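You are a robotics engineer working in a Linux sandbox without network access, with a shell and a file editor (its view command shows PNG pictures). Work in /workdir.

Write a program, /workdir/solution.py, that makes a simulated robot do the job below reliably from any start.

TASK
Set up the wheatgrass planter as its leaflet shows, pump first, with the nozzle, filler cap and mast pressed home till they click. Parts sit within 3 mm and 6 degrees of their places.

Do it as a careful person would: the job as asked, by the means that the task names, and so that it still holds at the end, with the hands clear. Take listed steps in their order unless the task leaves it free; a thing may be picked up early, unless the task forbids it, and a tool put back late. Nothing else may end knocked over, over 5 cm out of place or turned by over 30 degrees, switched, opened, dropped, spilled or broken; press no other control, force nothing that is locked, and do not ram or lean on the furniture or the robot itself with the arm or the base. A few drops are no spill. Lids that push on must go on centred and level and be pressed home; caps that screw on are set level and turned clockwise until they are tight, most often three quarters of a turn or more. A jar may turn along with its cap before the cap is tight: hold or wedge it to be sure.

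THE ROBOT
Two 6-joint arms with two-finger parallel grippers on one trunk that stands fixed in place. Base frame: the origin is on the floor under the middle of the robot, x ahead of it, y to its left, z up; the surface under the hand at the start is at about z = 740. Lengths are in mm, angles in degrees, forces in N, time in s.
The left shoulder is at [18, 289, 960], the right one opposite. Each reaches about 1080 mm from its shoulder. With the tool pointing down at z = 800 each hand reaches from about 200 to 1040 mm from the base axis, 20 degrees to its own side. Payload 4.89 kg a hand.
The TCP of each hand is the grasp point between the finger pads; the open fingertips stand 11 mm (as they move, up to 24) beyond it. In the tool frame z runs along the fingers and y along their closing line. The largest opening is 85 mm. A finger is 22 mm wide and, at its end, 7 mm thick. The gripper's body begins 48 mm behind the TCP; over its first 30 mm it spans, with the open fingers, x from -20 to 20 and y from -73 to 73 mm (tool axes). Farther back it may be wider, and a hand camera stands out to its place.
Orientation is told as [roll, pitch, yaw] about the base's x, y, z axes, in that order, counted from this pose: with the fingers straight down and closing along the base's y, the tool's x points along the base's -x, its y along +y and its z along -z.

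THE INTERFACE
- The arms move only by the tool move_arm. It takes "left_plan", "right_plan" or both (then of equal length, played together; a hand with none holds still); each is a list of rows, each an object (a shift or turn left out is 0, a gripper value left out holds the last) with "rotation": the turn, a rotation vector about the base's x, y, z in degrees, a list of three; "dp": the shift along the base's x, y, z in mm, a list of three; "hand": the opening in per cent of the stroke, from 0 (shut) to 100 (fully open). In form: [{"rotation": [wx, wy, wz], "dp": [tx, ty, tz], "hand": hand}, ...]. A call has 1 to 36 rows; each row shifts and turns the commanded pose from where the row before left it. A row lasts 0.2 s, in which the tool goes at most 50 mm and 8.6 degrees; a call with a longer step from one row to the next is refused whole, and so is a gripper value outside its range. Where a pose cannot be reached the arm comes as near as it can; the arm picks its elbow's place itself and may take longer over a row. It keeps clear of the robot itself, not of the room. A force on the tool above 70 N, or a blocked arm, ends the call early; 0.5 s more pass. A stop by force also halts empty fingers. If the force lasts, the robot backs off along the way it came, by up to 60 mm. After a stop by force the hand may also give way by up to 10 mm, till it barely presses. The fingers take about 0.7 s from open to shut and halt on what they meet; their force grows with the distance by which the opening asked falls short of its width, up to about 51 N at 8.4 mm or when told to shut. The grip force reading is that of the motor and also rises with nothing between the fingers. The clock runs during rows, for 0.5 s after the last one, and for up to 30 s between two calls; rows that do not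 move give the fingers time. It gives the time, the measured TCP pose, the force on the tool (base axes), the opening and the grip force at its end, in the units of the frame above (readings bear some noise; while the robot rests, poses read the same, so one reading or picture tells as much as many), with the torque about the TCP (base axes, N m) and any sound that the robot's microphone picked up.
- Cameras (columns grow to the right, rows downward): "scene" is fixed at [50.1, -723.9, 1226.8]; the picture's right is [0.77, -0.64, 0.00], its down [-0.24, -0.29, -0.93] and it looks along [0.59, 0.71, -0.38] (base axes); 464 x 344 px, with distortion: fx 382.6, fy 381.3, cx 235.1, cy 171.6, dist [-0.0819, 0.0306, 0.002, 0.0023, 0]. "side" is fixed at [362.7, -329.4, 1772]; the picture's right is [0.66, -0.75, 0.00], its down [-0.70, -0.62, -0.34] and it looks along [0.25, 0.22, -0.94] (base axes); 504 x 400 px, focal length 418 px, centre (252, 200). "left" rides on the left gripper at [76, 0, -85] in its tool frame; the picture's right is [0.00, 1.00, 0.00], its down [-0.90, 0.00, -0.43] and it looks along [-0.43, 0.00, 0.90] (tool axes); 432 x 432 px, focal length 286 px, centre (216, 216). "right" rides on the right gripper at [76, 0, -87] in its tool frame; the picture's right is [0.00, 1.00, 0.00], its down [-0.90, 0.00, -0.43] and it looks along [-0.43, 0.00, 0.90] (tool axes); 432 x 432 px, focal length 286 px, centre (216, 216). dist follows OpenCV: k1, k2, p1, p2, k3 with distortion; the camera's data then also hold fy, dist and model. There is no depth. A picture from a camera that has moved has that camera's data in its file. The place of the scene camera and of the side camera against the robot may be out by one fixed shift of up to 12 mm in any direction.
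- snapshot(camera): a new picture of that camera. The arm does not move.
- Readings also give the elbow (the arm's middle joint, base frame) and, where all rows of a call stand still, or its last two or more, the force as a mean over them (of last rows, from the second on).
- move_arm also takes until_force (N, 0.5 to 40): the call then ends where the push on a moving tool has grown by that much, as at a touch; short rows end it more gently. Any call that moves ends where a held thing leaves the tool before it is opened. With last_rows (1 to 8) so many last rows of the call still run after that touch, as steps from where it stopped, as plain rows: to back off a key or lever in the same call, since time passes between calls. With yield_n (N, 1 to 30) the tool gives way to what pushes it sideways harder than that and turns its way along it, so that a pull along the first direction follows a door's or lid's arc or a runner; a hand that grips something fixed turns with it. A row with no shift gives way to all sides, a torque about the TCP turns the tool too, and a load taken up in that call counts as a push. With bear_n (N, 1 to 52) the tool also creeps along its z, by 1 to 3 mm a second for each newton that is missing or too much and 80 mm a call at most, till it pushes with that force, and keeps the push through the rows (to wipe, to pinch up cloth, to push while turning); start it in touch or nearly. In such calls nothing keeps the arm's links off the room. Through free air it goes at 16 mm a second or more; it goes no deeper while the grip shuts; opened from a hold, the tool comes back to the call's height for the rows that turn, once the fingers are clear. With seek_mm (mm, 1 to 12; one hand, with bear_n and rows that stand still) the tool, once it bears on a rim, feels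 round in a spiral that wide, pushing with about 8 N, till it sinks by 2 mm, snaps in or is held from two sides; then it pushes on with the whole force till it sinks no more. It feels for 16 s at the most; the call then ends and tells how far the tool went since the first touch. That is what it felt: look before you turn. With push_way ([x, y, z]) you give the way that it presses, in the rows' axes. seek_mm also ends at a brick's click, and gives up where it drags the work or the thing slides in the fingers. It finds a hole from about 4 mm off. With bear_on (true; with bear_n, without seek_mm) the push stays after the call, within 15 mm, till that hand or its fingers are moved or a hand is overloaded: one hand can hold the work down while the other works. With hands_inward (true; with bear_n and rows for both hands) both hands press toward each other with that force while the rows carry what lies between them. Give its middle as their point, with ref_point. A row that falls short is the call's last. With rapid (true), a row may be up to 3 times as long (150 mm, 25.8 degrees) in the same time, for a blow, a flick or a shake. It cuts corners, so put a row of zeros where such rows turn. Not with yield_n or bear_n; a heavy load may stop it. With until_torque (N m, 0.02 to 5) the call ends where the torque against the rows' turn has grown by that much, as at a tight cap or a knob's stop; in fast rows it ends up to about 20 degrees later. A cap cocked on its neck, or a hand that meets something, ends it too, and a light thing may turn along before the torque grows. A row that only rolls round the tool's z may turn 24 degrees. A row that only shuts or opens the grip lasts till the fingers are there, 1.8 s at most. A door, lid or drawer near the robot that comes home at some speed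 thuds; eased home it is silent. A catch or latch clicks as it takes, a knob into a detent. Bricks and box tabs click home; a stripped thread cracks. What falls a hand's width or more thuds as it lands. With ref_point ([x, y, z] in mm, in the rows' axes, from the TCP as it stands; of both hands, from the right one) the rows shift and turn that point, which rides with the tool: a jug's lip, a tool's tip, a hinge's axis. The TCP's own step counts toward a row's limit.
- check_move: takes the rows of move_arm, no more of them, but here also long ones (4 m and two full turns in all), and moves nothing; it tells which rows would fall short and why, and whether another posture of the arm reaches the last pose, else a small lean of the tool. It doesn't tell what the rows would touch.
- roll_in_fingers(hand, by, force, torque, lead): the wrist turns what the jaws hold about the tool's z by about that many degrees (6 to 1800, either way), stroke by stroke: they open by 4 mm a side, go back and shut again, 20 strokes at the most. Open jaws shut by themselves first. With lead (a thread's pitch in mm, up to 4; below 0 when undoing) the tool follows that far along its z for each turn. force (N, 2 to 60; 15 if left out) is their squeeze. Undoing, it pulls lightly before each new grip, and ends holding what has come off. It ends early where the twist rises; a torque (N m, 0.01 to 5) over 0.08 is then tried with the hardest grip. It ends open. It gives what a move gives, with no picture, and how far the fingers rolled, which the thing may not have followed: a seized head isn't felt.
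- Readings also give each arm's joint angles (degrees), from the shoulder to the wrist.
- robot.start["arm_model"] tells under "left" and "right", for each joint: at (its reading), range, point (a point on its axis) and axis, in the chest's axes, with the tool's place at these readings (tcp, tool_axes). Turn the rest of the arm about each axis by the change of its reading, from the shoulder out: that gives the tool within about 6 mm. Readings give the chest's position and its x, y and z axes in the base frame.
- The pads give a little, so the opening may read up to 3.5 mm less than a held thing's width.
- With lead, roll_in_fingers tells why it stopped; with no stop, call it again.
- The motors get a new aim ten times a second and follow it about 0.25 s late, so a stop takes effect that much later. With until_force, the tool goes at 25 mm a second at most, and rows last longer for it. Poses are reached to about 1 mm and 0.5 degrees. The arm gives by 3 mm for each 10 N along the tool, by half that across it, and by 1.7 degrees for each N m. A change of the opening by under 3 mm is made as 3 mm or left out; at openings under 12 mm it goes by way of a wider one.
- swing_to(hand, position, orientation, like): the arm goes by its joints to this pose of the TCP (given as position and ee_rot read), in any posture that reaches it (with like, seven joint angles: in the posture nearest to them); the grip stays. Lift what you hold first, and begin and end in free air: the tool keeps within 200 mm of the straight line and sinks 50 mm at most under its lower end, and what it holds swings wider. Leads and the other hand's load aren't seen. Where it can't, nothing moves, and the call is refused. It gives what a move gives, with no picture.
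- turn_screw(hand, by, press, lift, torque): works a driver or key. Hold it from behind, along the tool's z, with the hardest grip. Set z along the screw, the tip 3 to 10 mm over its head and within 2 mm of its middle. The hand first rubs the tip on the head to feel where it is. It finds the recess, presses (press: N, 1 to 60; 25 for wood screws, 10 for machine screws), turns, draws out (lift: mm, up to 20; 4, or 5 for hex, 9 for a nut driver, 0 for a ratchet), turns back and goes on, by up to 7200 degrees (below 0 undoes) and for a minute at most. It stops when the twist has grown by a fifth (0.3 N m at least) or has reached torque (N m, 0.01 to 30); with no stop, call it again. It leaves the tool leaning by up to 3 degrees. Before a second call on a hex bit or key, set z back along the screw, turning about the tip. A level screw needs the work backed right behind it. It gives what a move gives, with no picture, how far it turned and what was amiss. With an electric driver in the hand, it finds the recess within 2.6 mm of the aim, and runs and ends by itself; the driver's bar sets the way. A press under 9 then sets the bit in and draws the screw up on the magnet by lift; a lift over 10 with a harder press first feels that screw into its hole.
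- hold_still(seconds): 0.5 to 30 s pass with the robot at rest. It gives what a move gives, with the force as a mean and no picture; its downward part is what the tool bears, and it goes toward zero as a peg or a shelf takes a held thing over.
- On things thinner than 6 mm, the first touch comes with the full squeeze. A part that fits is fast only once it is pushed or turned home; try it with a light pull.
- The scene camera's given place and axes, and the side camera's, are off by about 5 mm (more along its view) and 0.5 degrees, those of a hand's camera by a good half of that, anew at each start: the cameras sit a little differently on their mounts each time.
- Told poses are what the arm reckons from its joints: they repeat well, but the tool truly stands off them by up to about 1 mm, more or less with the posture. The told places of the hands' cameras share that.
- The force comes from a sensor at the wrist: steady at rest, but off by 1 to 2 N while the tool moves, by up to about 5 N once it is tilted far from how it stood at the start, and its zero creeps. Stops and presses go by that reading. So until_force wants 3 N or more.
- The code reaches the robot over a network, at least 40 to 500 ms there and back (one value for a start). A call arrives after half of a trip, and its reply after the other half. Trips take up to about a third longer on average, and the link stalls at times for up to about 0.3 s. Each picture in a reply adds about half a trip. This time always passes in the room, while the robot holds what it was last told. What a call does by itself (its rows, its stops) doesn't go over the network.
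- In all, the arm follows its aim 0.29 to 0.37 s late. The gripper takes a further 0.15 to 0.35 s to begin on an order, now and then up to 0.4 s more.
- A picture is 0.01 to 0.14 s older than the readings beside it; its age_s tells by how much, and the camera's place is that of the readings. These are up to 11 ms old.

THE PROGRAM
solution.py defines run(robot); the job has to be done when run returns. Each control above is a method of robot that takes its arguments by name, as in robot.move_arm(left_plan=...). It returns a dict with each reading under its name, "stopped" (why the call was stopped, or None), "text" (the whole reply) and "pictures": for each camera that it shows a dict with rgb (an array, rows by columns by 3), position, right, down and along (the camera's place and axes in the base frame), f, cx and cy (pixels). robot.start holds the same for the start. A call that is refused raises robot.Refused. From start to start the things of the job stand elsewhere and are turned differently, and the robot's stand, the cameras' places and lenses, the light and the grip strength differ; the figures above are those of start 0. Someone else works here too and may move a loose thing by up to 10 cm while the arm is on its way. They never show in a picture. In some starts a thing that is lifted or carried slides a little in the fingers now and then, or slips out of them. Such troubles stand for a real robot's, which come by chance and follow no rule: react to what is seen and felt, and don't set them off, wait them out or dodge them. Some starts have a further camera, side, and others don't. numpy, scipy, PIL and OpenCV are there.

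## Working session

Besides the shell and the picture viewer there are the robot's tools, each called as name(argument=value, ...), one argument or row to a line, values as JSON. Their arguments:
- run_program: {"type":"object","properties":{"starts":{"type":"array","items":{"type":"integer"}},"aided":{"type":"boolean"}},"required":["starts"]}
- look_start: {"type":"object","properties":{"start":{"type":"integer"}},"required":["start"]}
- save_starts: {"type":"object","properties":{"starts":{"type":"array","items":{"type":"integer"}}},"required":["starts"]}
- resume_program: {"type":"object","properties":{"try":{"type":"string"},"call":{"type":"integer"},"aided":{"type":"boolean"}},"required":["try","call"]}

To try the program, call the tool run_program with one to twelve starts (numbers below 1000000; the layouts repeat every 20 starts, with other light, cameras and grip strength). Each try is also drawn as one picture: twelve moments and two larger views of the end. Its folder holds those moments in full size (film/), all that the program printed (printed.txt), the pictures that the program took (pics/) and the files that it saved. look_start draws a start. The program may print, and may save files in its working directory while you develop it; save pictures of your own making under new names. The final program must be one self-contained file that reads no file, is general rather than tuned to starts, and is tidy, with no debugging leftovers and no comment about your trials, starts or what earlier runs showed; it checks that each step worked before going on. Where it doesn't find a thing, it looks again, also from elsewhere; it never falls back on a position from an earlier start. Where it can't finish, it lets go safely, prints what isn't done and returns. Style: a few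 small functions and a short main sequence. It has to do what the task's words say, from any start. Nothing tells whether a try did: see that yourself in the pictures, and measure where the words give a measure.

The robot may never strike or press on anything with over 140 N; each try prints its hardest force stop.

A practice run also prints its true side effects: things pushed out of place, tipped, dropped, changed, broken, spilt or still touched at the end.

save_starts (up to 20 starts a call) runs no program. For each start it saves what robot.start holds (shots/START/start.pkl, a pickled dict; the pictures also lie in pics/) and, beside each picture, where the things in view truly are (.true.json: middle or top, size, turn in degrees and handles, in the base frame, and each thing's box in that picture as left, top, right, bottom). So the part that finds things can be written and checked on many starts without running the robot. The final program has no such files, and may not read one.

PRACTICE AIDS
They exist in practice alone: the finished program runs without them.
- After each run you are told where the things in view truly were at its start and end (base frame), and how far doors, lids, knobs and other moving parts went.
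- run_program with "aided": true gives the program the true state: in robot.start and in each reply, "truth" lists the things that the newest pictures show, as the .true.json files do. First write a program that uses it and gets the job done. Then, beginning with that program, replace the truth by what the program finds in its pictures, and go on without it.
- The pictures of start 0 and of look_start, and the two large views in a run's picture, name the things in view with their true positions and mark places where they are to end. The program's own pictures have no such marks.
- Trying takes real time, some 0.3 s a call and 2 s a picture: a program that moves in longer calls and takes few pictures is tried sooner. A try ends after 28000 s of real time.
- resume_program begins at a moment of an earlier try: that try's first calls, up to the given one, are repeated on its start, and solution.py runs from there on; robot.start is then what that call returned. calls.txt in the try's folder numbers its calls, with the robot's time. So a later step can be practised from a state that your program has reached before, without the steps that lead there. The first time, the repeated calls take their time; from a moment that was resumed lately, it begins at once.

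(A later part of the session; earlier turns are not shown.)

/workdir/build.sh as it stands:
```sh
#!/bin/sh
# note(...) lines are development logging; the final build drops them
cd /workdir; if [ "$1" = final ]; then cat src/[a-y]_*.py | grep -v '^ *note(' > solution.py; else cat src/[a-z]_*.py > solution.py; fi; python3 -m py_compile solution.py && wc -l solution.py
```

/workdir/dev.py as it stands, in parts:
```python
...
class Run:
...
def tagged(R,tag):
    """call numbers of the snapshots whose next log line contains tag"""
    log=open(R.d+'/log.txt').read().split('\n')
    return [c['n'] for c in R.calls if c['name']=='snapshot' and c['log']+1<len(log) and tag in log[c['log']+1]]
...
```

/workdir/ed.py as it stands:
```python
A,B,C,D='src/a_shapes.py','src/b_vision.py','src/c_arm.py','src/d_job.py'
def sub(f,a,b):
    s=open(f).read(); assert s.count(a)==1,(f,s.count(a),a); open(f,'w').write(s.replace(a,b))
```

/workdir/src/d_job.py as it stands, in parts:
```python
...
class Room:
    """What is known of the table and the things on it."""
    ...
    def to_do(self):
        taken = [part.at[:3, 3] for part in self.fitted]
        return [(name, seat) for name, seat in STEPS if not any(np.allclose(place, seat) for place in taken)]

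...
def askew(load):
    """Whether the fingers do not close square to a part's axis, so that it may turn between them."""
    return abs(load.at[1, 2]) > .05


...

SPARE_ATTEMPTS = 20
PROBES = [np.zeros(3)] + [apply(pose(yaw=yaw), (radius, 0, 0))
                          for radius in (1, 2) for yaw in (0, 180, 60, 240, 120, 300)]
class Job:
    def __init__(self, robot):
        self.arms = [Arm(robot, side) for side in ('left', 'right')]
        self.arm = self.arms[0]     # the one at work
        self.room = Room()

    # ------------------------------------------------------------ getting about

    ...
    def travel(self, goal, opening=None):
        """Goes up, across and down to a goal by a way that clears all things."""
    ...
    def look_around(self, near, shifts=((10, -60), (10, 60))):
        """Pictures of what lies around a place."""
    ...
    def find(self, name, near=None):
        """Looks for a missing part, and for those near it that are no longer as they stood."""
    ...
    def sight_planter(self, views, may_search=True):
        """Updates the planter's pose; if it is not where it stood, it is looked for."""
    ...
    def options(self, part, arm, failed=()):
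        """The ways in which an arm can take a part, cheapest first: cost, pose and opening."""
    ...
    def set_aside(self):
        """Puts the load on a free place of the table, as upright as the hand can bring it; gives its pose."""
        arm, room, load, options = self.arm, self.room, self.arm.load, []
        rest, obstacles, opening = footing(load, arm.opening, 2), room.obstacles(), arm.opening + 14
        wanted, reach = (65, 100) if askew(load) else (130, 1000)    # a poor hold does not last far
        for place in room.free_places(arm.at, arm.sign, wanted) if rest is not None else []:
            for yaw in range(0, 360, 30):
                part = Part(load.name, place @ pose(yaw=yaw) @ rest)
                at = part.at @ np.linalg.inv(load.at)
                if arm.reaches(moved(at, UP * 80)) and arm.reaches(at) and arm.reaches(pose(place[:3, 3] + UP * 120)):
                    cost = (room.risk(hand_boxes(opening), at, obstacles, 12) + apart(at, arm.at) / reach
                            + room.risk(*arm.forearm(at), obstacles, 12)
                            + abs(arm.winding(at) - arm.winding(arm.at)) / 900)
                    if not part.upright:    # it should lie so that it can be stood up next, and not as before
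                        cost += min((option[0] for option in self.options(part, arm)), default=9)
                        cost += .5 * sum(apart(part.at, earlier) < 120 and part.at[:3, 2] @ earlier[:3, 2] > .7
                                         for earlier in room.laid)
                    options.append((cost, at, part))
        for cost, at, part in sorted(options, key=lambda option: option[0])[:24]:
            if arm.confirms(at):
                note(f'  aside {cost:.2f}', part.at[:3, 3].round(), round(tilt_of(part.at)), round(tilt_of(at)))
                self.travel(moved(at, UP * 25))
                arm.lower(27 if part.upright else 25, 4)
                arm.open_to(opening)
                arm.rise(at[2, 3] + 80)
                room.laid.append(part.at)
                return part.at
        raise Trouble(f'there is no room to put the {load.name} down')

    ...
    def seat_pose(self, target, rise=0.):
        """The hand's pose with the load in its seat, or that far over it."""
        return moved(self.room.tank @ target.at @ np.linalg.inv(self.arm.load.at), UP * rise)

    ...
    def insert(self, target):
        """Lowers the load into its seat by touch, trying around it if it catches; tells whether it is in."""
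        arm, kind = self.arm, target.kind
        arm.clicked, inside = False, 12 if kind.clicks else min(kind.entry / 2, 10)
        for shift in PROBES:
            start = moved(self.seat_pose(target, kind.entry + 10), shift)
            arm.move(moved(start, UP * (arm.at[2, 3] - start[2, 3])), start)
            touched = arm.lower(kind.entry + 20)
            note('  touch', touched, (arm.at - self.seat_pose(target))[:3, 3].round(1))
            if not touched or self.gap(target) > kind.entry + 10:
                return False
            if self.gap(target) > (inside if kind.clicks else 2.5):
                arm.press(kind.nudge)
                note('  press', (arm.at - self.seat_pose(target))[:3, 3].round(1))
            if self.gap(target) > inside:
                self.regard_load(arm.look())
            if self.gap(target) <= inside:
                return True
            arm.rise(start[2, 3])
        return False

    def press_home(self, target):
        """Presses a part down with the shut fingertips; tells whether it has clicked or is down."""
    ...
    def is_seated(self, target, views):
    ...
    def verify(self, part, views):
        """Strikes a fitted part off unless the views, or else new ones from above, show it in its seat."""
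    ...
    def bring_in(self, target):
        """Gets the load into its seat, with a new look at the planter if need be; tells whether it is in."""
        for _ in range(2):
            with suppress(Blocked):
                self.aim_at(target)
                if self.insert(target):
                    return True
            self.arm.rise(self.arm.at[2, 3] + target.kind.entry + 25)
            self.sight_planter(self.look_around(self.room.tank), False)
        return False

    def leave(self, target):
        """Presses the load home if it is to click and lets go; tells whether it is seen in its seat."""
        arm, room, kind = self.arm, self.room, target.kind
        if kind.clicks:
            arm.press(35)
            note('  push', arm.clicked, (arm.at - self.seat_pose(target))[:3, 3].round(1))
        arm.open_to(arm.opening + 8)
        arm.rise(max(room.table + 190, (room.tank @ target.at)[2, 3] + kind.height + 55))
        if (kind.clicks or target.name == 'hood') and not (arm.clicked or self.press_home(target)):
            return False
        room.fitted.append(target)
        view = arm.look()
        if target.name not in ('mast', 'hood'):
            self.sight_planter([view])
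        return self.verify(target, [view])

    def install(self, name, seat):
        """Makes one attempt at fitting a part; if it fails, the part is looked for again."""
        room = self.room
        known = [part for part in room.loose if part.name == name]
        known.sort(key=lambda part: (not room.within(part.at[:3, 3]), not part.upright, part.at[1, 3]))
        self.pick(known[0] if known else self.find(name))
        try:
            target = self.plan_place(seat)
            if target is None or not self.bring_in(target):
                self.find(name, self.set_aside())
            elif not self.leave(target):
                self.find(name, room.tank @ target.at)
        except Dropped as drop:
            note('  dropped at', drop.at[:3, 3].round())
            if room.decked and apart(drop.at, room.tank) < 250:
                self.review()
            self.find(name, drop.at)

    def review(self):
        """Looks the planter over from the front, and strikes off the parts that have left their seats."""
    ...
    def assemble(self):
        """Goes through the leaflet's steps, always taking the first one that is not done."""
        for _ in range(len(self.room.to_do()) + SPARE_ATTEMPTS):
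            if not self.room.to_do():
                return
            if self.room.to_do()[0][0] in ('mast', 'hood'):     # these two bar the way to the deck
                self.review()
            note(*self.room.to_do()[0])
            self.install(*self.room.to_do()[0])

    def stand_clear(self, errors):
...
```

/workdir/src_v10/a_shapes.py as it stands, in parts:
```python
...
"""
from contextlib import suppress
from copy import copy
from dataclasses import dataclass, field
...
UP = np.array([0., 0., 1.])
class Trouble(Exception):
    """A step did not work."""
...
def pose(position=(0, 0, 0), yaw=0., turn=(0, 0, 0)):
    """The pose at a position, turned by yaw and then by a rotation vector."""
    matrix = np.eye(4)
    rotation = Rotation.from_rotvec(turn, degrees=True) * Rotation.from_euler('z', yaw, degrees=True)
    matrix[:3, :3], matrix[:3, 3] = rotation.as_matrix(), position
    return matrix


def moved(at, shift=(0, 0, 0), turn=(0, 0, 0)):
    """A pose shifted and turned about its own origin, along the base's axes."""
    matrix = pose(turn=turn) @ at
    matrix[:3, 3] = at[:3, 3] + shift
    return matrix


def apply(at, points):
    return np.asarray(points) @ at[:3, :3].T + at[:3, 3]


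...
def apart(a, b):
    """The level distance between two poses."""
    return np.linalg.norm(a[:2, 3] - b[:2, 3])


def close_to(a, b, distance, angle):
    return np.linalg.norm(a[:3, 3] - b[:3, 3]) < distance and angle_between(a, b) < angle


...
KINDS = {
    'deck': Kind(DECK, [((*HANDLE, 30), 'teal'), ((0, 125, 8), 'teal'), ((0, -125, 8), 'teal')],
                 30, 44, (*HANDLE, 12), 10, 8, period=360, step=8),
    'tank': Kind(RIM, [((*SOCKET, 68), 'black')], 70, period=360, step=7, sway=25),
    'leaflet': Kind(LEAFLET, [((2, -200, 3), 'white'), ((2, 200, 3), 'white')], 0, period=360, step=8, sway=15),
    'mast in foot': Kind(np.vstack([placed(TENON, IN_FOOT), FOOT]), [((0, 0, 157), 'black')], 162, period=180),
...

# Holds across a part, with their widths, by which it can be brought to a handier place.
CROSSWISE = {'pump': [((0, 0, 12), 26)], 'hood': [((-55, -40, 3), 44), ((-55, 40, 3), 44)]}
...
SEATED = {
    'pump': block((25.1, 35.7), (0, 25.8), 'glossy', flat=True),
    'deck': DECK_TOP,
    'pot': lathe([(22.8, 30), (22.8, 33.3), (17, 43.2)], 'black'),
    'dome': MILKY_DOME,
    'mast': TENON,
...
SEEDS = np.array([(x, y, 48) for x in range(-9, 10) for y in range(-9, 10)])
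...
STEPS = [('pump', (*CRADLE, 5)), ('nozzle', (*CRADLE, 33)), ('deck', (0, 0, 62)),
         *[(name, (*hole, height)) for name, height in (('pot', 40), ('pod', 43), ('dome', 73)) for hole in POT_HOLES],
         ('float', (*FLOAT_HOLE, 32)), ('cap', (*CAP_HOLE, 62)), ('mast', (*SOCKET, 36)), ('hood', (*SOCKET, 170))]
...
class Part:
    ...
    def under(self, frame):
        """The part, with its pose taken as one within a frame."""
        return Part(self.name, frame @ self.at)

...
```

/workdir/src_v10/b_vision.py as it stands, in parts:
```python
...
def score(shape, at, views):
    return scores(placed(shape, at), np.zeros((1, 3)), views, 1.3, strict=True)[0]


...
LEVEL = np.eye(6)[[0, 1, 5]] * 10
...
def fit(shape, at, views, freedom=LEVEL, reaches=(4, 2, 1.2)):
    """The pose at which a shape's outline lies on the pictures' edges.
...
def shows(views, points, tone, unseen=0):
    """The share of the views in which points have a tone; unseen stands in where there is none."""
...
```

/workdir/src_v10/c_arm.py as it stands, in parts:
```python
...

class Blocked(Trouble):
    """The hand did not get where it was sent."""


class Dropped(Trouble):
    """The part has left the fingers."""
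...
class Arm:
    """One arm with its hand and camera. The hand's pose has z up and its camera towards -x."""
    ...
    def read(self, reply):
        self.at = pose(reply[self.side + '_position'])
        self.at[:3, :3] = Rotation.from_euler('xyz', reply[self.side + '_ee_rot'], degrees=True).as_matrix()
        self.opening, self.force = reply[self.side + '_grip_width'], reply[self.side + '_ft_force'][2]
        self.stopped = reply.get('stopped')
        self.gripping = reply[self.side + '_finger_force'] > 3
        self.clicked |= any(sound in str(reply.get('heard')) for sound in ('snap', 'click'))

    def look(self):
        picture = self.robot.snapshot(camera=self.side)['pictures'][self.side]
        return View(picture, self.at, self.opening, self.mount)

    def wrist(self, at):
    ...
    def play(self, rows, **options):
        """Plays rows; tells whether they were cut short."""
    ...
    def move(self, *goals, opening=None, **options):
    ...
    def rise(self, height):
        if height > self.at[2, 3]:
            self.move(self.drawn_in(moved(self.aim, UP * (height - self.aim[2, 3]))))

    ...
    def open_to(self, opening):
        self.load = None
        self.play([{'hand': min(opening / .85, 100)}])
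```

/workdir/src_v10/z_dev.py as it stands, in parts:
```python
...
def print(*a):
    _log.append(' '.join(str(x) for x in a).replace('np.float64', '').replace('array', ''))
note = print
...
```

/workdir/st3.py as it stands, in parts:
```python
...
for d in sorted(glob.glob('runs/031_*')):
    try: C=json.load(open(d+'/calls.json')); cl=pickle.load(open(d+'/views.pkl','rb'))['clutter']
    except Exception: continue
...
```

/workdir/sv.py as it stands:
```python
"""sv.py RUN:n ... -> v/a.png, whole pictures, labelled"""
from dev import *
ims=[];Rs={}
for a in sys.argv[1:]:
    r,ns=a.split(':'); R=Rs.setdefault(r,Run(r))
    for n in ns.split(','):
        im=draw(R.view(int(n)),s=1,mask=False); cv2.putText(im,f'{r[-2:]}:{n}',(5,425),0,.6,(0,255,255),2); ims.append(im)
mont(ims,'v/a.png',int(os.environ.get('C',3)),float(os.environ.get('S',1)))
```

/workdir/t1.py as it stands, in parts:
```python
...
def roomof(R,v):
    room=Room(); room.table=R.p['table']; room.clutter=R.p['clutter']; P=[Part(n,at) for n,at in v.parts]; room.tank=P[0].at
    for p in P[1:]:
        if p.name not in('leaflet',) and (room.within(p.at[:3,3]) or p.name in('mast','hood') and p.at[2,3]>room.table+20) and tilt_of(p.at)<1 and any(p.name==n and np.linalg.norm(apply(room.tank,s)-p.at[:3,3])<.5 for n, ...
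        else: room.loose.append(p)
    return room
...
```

View /workdir/v/a.png

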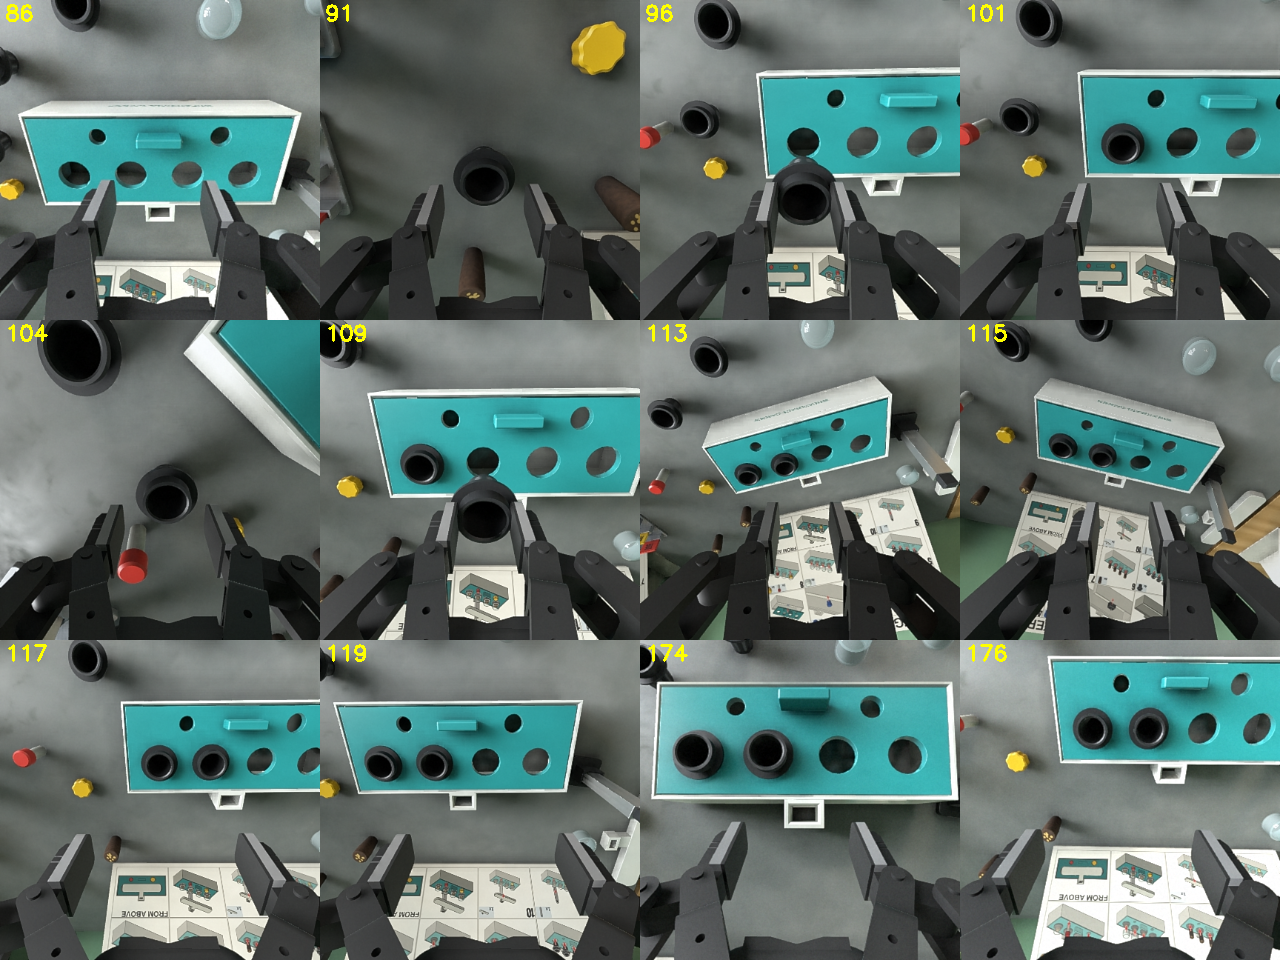

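```bash
cd /workdir; grep -v -E 'HELD|\[pic' runs/034_start54/log.txt | sed -n '13,95p' | cut -c1-150; echo ---53; grep -v -E 'HELD|\[pic' runs/034_start53/log.txt | awk '/^hood \(/{f=1} f' | cut -c1-150 | head -40; echo --- low seated; for r in runs/034_start{50,52,53,54,60,61,62,63,64,65,66}; do awk -v r=${r##*start} '/^[a-z]+ \(/{n=$1} /^  seated 0\.[0-6][0-9] \[/{printf "%s:%s:%s ", r, n, $2}' $r/log.txt; done
```

```text
pump (-24, 0, 5)
  plan 1.73 lean 24
  pump close 0.71 [-0.6  0.9] 0 
  aside 0.43 [ 720. -111.  740.] 0 24
  spot pump [((0.92), ([ 720., -112.,  740.]), 0), ((0.23), ([ 588., -179.,  740.]), 0), ((0.04), ([ 607., -172.,  771.]), 140), ((0.26), ([631.,  44.
pump (-24, 0, 5)
  plan 0.55 lean 0
  pump close 0.76 [-0.3 -0.2] 0 
  aside 0.08 [ 720. -111.  740.] 0 0
  spot pump [((0.86), ([ 719., -112.,  740.]), 0), ((0.17), ([ 589., -174.,  740.]), 0), ((0.3), ([631.,  55., 775.]), 140)]
pump (-24, 0, 5)
  plan 0.55 lean 0
  pump close 0.69 [-0.2 -0.1] 0 
  aside 0.08 [ 720. -111.  740.] 0 0
  spot pump [((0.85), ([ 720., -111.,  740.]), 0), ((0.23), ([ 591., -191.,  758.]), 90), ((0.1), ([ 614., -163.,  758.]), 90), ((0.3), ([631.,  26., 
pump (-24, 0, 5)
  plan 0.55 lean 0
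  pump close 0.71 [-0.2 -0.1] 0 
  aside 0.07 [ 720. -111.  740.] 0 0
  spot pump [((0.91), ([ 720., -111.,  740.]), 0), ((0.21), ([ 592., -191.,  758.]), 90), ((0.13), ([ 595., -167.,  740.]), 0), ((0.32), ([631.,  43.,
pump (-24, 0, 5)
  plan 0.55 lean 0
  pump close 0.73 [0.1 0.2] 0 
  aside 0.08 [ 720. -111.  740.] 0 0
  spot pump [((0.89), ([ 719., -111.,  740.]), 0), ((0.16), ([ 590., -180.,  740.]), 0), ((0.12), ([ 598., -161.,  771.]), 140), ((0.33), ([632.,  55.
pump (-24, 0, 5)
  plan 0.55 lean 0
  pump close 0.75 [-0.3 -0.1] 0 
  aside 0.07 [ 720. -111.  740.] 0 0
  spot pump [((0.91), ([ 720., -110.,  740.]), 0), ((0.19), ([ 591., -193.,  758.]), 90), ((0.15), ([ 593., -170.,  740.]), 0), ((0.31), ([630.,  13.,
pump (-24, 0, 5)
  plan 0.55 lean 0
  pump close 0.55 [-0.  0.] 0 
  spot pump [((0.56), ([ 656., -150.,  753.]), 90), ((0.33), ([ 645., -130.,  740.]), 0), ((0.1), ([ 591., -170.,  771.]), 140), ((0.28), ([631.,  49.
  spot pump [((0.42), ([ 641., -130.,  740.]), 0), ((0.07), ([576.,   6., 771.]), 140), ((0.28), ([636., 112., 757.]), 90)]
  spot pump [((0.97), ([ 639., -151.,  740.]), 0), ((0.39), ([959., 313., 740.]), 0), ((0.39), ([635., 327., 771.]), 140), ((0.25), ([675., -21., 757.
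  plan 0.70 lean 0
  pump close 0.92 [0.1 0.3] 0 
  aside 0.23 [ 450. -231.  740.] 0 0
  spot pump [((0.96), ([ 449., -231.,  740.]), 0), ((0.4), ([477., -74., 753.]), 90), ((0.34), ([ 447., -209.,  771.]), 140)]
pump (-24, 0, 5)
  plan 0.00 lean 0
  pump close 0.92 [0.1 0.3] 0 
  held 0.75 0.81 -4.2
  planter 1.00 [-0.3 -0.3] 0.1
  touch True [0.2 0.8 3.9]
  press [0.5 0.9 3.9]
  held 0.20 0.05 -4.1
  touch True [1.6 0.8 8.8]
  press [1.2 0.5 3.8]
  held 0.14 0.04 -3.5
  touch True [-0.7 -1.1  9.7]
  press [-0.3  0.1  3.7]
  held 0.10 0.02 -3.4
  touch True [-0.3 -0.3  3.7]
  press [-0.  -0.2  3.7]
  held 0.14 0.08 -3.4
  touch True [-0.  -0.3  3.6]
  press [ 0.1 -0.4  3.6]
  held 0.21 0.08 -3.8
  touch True [-0.4  0.1  3.6]
  press [-0.2  0.2  3.6]
  held 0.21 0.05 -4.0
  touch True [-0.3 -0.2  3.7]
  press [-0.  -0.1  3.6]
  held 0.23 0.05 -3.6
  touch True [ 1.1 -0.2  8.3]
  press [ 1.2 -0.4  3.7]
  held 0.21 0.08 -3.9
  touch True [-0.6 -0.6  3.3]
  press [-0.3 -0.5  3.2]
  held 0.20 0.05 -3.3
  touch True [0.8 0.9 8.8]
  press [0.7 0.9 8.7]
  held 0.22 0.11 -3.8
  touch True [-0.7 -0.3  3.4]
  press [-0.5 -0.2  3.4]
  held 0.23 0.06 -3.4
  touch True [-0.7  1.   7.2]
  press [-0.6  0.8  3.1]
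  held 0.08 0.06 -3.0
  touch True [ 0.5 -0.9  8.8]
  press [ 0.3 -0.6  3.1]
---53
hood (69, 0, 170)
  plan 0.51 lean 0
  hood close 0.83 [-0.3 -1.3] 0 
  aside 0.17 [810. 341. 740.] 0 0
  spot hood [((1.04), ([810., 341., 740.]), 0), ((0.56), ([790., 330., 740.]), 0), ((0.49), ([831., 354., 740.]), 0)]
  planter 0.98 [-0.  0.] -0.1
  seated 0.83 [0.  0.2]
  seated 0.89 [0.  0.6]
  seated 0.88 [ 0.1 -1.2]
  seated 0.85 [ 0.7 -1. ]
  seated 1.00 [1.8 0.1]
  seated 1.00 [ 1.9 -0.1]
hood (69, 0, 170)
  plan 0.05 lean 0
  hood close 0.86 [-0.1 -0.2] 0 
  held 0.55 0.53 0.2
  touch True [ 0.5 -0.2 16. ]
  press [ 0.6 -0.1 -0.2]
  top press False [-0.9  0.1  0.5]
  seated 1.00 [ 0.5 -0.7]
The planter is set up.
--- low seated
50:dome:0.64 50:dome:0.68 52:pump:0.57 53:mast:0.55 54:dome:0.69 54:dome:0.69 60:cap:0.69 60:mast:0.68 61:dome:0.69 62:dome:0.69 62:dome:0.68 64:dome:0.64 66:mast:0.28 66:mast:0.52 
```

```bash
cd /workdir; export OMP_NUM_THREADS=1 OPENBLAS_NUM_THREADS=1; python3 - <<'E'
from ed import *
sub(D, """                    if not part.upright:    # it should lie so that it can be stood up next, and not as before
                        cost += min((option[0] for option in self.options(part, arm)), default=9)
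                        cost += .5 * sum(apart(part.at, earlier) < 120 and part.at[:3, 2] @ earlier[:3, 2] > .7
                                         for earlier in room.laid)
""", """                    if part.kind.period or not part.upright:    # it should be easy to take next, and not lie as before
                        cost += min((option[0] for option in self.options(part, arm)), default=9)
                    cost += .5 * sum(apart(part.at, earlier) < 120 and part.at[:3, 2] @ earlier[:3, 2] > .7
                                     for earlier in room.laid)
""")
sub(D, '''        """Presses the load home if it is to click and lets go; tells whether it is seen in its seat."""
        arm, room, kind = self.arm, self.room, target.kind
''', '''        """Presses the load home if it is to click and lets go; tells whether it is in its seat."""
        arm, kind = self.arm, target.kind
''')
sub(D, """        arm.rise(max(room.table + 190, (room.tank @ target.at)[2, 3] + kind.height + 55))
        if (kind.clicks or target.name == 'hood') and not (arm.clicked or self.press_home(target)):
            return False
        room.fitted.append(target)
        view = arm.look()
        if target.name not in ('mast', 'hood'):
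            self.sight_planter([view])
        return self.verify(target, [view])
""", """        arm.rise(self.over(target)[2, 3])
        return self.settle(target)

    def over(self, target):
        \"\"\"A pose in which the empty hand stands clear over a part in its seat.\"\"\"
        seat = self.room.tank @ target.at
        return pose((*seat[:2, 3], max(self.room.table + 190, seat[2, 3] + target.kind.height + 55)))

    def settle(self, target):
        \"\"\"Enters a part as fitted once it has clicked, or else is down and is seen in its seat.\"\"\"
        arm = self.arm
        if (target.kind.clicks or target.name == 'hood') and not (arm.clicked or self.press_home(target)):
            return False
        self.room.fitted.append(target)
        view = arm.look()
        if target.name not in ('mast', 'hood'):
            self.sight_planter([view])
        return target.kind.clicks and arm.clicked or self.verify(target, [view])

    def fell_in_place(self, name, near):
        \"\"\"Tells whether a part has fallen into one of its seats near a place; a pump might lie there askew.\"\"\"
        targets = [Part(name, pose(seat)) for step, seat in self.room.to_do() if step == name != 'pump']
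        if any(apart(self.room.tank @ target.at, near) < 100 for target in targets):
            views = self.look_around(near)
            self.sight_planter(views)
            for target in targets:
                if self.is_seated(target, views):
                    self.travel(self.over(target))
                    return self.settle(target)
        return False
""")
sub(D, """            if target is None or not self.bring_in(target):
                self.find(name, self.set_aside())
""", """            if target is None or not self.bring_in(target):
                self.find(name, self.set_aside())
                if target and name in ('pot', 'pod', 'dome'):   # another one may be in the way
                    self.fell_in_place(name, room.tank @ target.at)
""")
sub(D, """            self.find(name, drop.at)
""", """            if not self.fell_in_place(name, drop.at):
                self.find(name, drop.at)
""")
sub(D, """        for _ in range(len(self.room.to_do()) + SPARE_ATTEMPTS):
            if not self.room.to_do():
                return
            if self.room.to_do()[0][0] in ('mast', 'hood'):     # these two bar the way to the deck
                self.review()
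            note(*self.room.to_do()[0])
            self.install(*self.room.to_do()[0])
""", """        while self.room.to_do():
            if self.room.to_do()[0][0] in ('mast', 'hood'):     # these two bar the way to the deck
                self.review()
            name, seat = self.room.to_do()[0]
            note(name, seat)
            self.attempts[name, seat] += 1
            if self.attempts[name, seat] > MOST_ATTEMPTS:
                raise Trouble(f'the {name} does not get to its place')
            self.install(name, seat)
""")
sub(D, "SPARE_ATTEMPTS = 20\n", "MOST_ATTEMPTS = 9\n")
sub(D, "        self.room = Room()\n", "        self.room = Room()\n        self.attempts = Counter()\n")
sub(A, "from contextlib import suppress\n", "from collections import Counter\nfrom contextlib import suppress\n")
sub(C, "        self.stopped = reply.get('stopped')\n", "        self.time, self.stopped = reply['time'], reply.get('stopped')\n")
sub(C, """    def look(self):
""", """    def look(self):
        if self.time > PATIENCE:
            raise Trouble('the job is taking too long')
""")
sub(C, "class Blocked(Trouble):", "PATIENCE = 3000     # seconds after which the job is given up\n\n\nclass Blocked(Trouble):")
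sub(D, "        arm.clicked, inside = False, 12 if kind.clicks else min(kind.entry / 2, 10)\n", "        inside = 12 if kind.clicks else min(kind.entry / 2, 10)\n")
sub(D, """        for _ in range(2):
            with suppress(Blocked):
""", """        for _ in range(2):
            self.arm.clicked = False
            with suppress(Blocked):
""")
E
cat > t37.py <<'E'
from t1 import *
import collections,builtins
S=collections.defaultdict(list)
for d in sorted(glob.glob('runs/034_start*')+glob.glob('runs/031_start*')):
    if not os.path.exists(d+'/views.pkl'): continue
    R=Run(os.path.basename(d)); ns=list(R.V); seen=collections.Counter()
    for a,b in zip(ns,ns[1:]):
        A,B=R.V[a]['hand'],R.V[b]['hand']; P=pickle.loads(R.V[b]['room'])
        if b-a!=2 or not P or abs(A[2,3]-R.p['table']-240)>3 or abs(B[1,3]-A[1,3]-120)>4 or abs(B[0,3]-A[0,3])>4: continue
        mid=moved(A,(-10,60,0)); tank=P[0][1]
        if apart(mid,tank)>190: continue
        V=[R.view(a),R.view(b)]; room=roomof(R,V[1])
        done=lambda s:any(np.linalg.norm(p.at[:3,3]-s)<1 for p in room.fitted)
        todo=[(n,s) for n,s in STEPS if not done(s)]
        if not todo: continue
        name=todo[0][0]
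        for n,s in todo:
            at=room.tank@pose(s)
            if n!=name or n=='pump' or apart(at,mid)>130: continue
            if n=='pod': val=shows(V,apply(at,SEEDS),'yellow').mean()
            else:
                sh=SEATED.get(n,KINDS[n].shape); f=fit(sh,at,V,LEVEL[:3 if KINDS[n].period else 2],(3,1.5)); val=score(sh,f,V)*close_to(f,at,4,6)
            S[n].append((round(float(val),2),d[-11:].replace('_start',':'),a))
for n,l in S.items(): print(n,len(l),sorted(l)[::-1][:7])
E
./build.sh; timeout 500 python3 t37.py
```

```text
1647 solution.py
dome 8 [(0.13, '031:20', 451), (0.11, '031:20', 451), (0.07, '031:23', 1029), (0.07, '031:22', 446), (0.07, '031:22', 446), (0.05, '031:37', 518), (0.0, '031:23', 832)]
cap 3 [(0.67, '031:20', 688), (0.61, '031:20', 679), (0.0, '031:20', 727)]
deck 1 [(0.0, '031:21', 170)]
pot 6 [(0.12, '031:22', 110), (0.0, '031:37', 228), (0.0, '031:23', 146), (0.0, '031:22', 110), (0.0, '031:21', 238), (0.0, '031:21', 238)]
float 2 [(0.0, '031:23', 766), (0.0, '031:21', 604)]
mast 15 [(0.19, '031:23', 828), (0.02, '031:37', 652), (0.02, '031:21', 806), (0.01, '031:37', 695), (0.01, '031:37', 679), (0.01, '031:21', 777), (0.0, '031:37', 703)]
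pod 1 [(0.0, '031:23', 491)]
nozzle 2 [(0.0, '031:39', 803), (0.0, '031:39', 718)]
hood 1 [(0.32, '034:66', 376)]
```

```bash
cd /workdir; export OMP_NUM_THREADS=1 OPENBLAS_NUM_THREADS=1; python3 sv.py 031_start20:679,681,688,690 >/dev/null 2>&1; for r in runs/034_start{50,52,53,54,60,61,62,63,64,65,66}; do awk '/^[a-z]+ \(/{n=$1} /^  seated [01]\.[0-9][0-9] \[/{if(n=="pot")printf "%s ", $2}' $r/log.txt; done; echo; grep -h 'top press' runs/03[14]_*/log.txt | sort | awk '{print $3,$NF}' | sort | uniq -c | tr '\n' ';'; grep -c 'push False' runs/034_*/log.txt | tr '\n' ' '
```

```text
0.97 0.99 0.91 0.98 0.99 1.00 1.00 1.00 1.00 1.00 1.00 1.00 1.00 1.00 1.00 1.00 0.97 0.97 0.95 1.00 0.96 0.98 0.97 0.90 0.90 0.93 0.93 0.97 1.00 1.00 1.00 0.99 0.92 0.97 1.00 0.99 1.00 1.00 1.00 0.95 0.96 0.89 0.83 0.93 
      1 False -0.1];      3 False 0.2];      2 False 0.3];      2 False 0.4];      4 False 0.5];      1 False 0.9];      1 False 7.8];      1 False 8.2];      1 False ];      1 True -1.4];      1 True -1.6];      1 True ];runs/034_start50/log.txt:1 runs/034_start52/log.txt:0 runs/034_start53/log.txt:0 runs/034_start54/log.txt:0 runs/034_start60/log.txt:0 runs/034_start61/log.txt:0 runs/034_start62/log.txt:0 runs/034_start63/log.txt:0 runs/034_start64/log.txt:0 runs/034_start65/log.txt:1 runs/034_start66/log.txt:1 
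```

View /workdir/v/a.png

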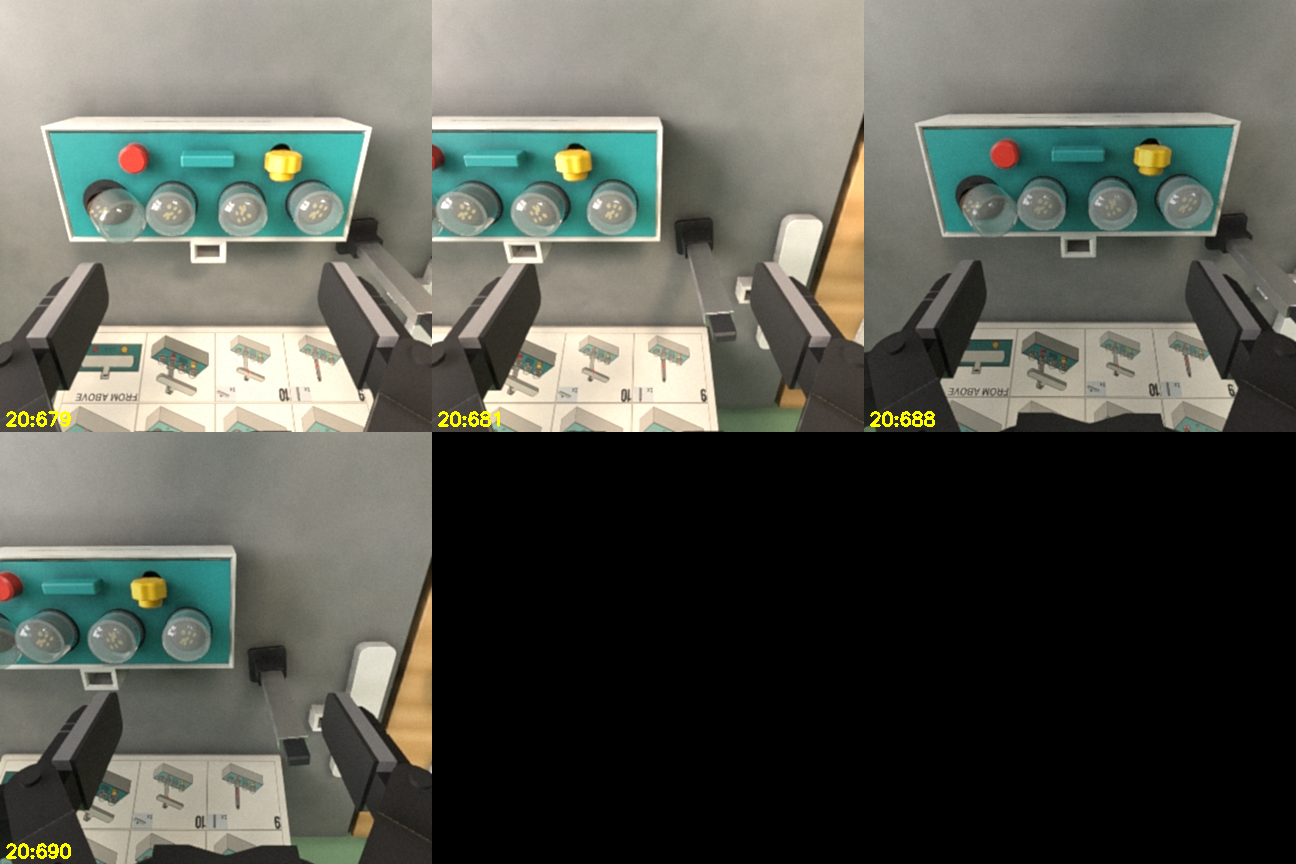

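```bash
cd /workdir; export OMP_NUM_THREADS=1 OPENBLAS_NUM_THREADS=1; python3 - <<'E'
from ed import *
sub(D, '''        """Tells whether a part has fallen into one of its seats near a place; a pump might lie there askew."""
        targets = [Part(name, pose(seat)) for step, seat in self.room.to_do() if step == name != 'pump']
        if any(apart(self.room.tank @ target.at, near) < 100 for target in targets):
''', '''        """Tells whether a part has fallen into one of its seats near a place, and stays there."""
        targets = [Part(name, pose(seat)) for step, seat in self.room.to_do() if step == name]
        if name not in STUBBY and any(apart(self.room.tank @ target.at, near) < 100 for target in targets):
''')
sub(A, "# Holds across a part,", "# These look much the same when they lie over their seats as when they stand in them.\nSTUBBY = ('pump', 'nozzle', 'cap')\n\n# Holds across a part,")
E
cat > src/z_seatdrop.py <<'E'
_T0 = _time.time()
class _Over(Exception): pass
_look3 = Arm.look
def _look4(self):
    if _time.time() - _T0 > 3300: raise _Over('real time cap')
    return _look3(self)
Arm.look = _look4
_insert, _fell, _done, _rng, _blind = Job.insert, Job.fell_in_place, set(), [], []
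def _insert2(self, target):
    arm, key = self.arm, (target.name, *target.at[:3, 3].round())
    if not _rng: _rng.append(np.random.default_rng(int(arm.robot.start['pictures']['left']['rgb'].sum()) % 100000))
    rng = _rng[0]
    if key not in _done and rng.random() < dict(pump=.2, nozzle=.2, cap=.2, pot=.35, pod=.3, dome=.3).get(target.name, .65):
        _done.add(key)
        start = self.seat_pose(target, target.kind.entry + rng.uniform(-3, 12))
        arm.move(moved(start, UP * (arm.at[2, 3] - start[2, 3])), moved(start, UP * 4))
        load = arm.load; arm.open_to(arm.opening + 8); arm.play([{}] * 2)
        if target.name == 'pot' and target.at[1, 3] < 0 and not _blind and rng.random() < .5: _blind.append(1)
        note('  TESTDROP', _blind)
        raise Dropped(load.under(arm.at))
    _done.add(key)
    return _insert(self, target)
def _fell2(self, name, near):
    if _blind == [1]:
        _blind[0] = 0; note('  BLIND')
        return True
    result = _fell(self, name, near); note('  fell_in_place', result)
    return result
Job.insert, Job.fell_in_place = _insert2, _fell2
E
./build.sh; cp -r src src_v11
python3 - <<'E'
# dry check of the changed set_aside on the state of 034_start54
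from t1 import *
R=Run('034_start54'); n=tagged(R,'pump close')[1]; v=R.view(n); room=roomof(R,v)
pump=[p for p in room.loose if p.name=='pump'][0]
class Rb:
    start=pickle.load(open('shots/100/start.pkl','rb'))
job=Job(Rb()); job.room=room; job.arm=arm=job.arms[1]; arm.confirms=lambda at:True
cost,at,op=job.options(pump,arm)[0]; print(cost); arm.at=arm.aim=at; arm.opening=25; arm.load=pump.under(np.linalg.inv(at)); room.loose.remove(pump); room.laid=[pump.at]
job.travel=lambda *a:None; arm.lower=arm.open_to=arm.rise=lambda *a:None
t=time.time(); p=Part('pump',job.set_aside()); print(time.time()-t,job.options(p,arm)[0][0])
hood=[p for p in room.loose if p.name=='hood'][0]; job.arm=arm=job.arms[0]; arm.confirms=lambda at:True;arm.lower=arm.open_to=arm.rise=lambda *a:None
room.fitted=[Part(n,pose(s)) for n,s in STEPS[:-1]]; room.loose=[p for p in room.loose if p.name in('leaflet','foot','hood')]
cost,at,op=job.options(hood,arm)[0]; print(cost); arm.at=arm.aim=at; arm.opening=op-16; arm.load=hood.under(np.linalg.inv(at)); room.loose.remove(hood)
t=time.time(); p=Part('hood',job.set_aside()); print(time.time()-t,job.options(p,arm)[0][0])
E
```

```text
1679 solution.py
0.5529437803893267
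  aside 0.32 [ 450. -231.  740.] 0 0
3.3170487880706787 0.0042810152022999546
0.5801724892224942
  aside 0.20 [810. 339. 740.] 0 8
13.684231519699097 0.046137763519687576
```

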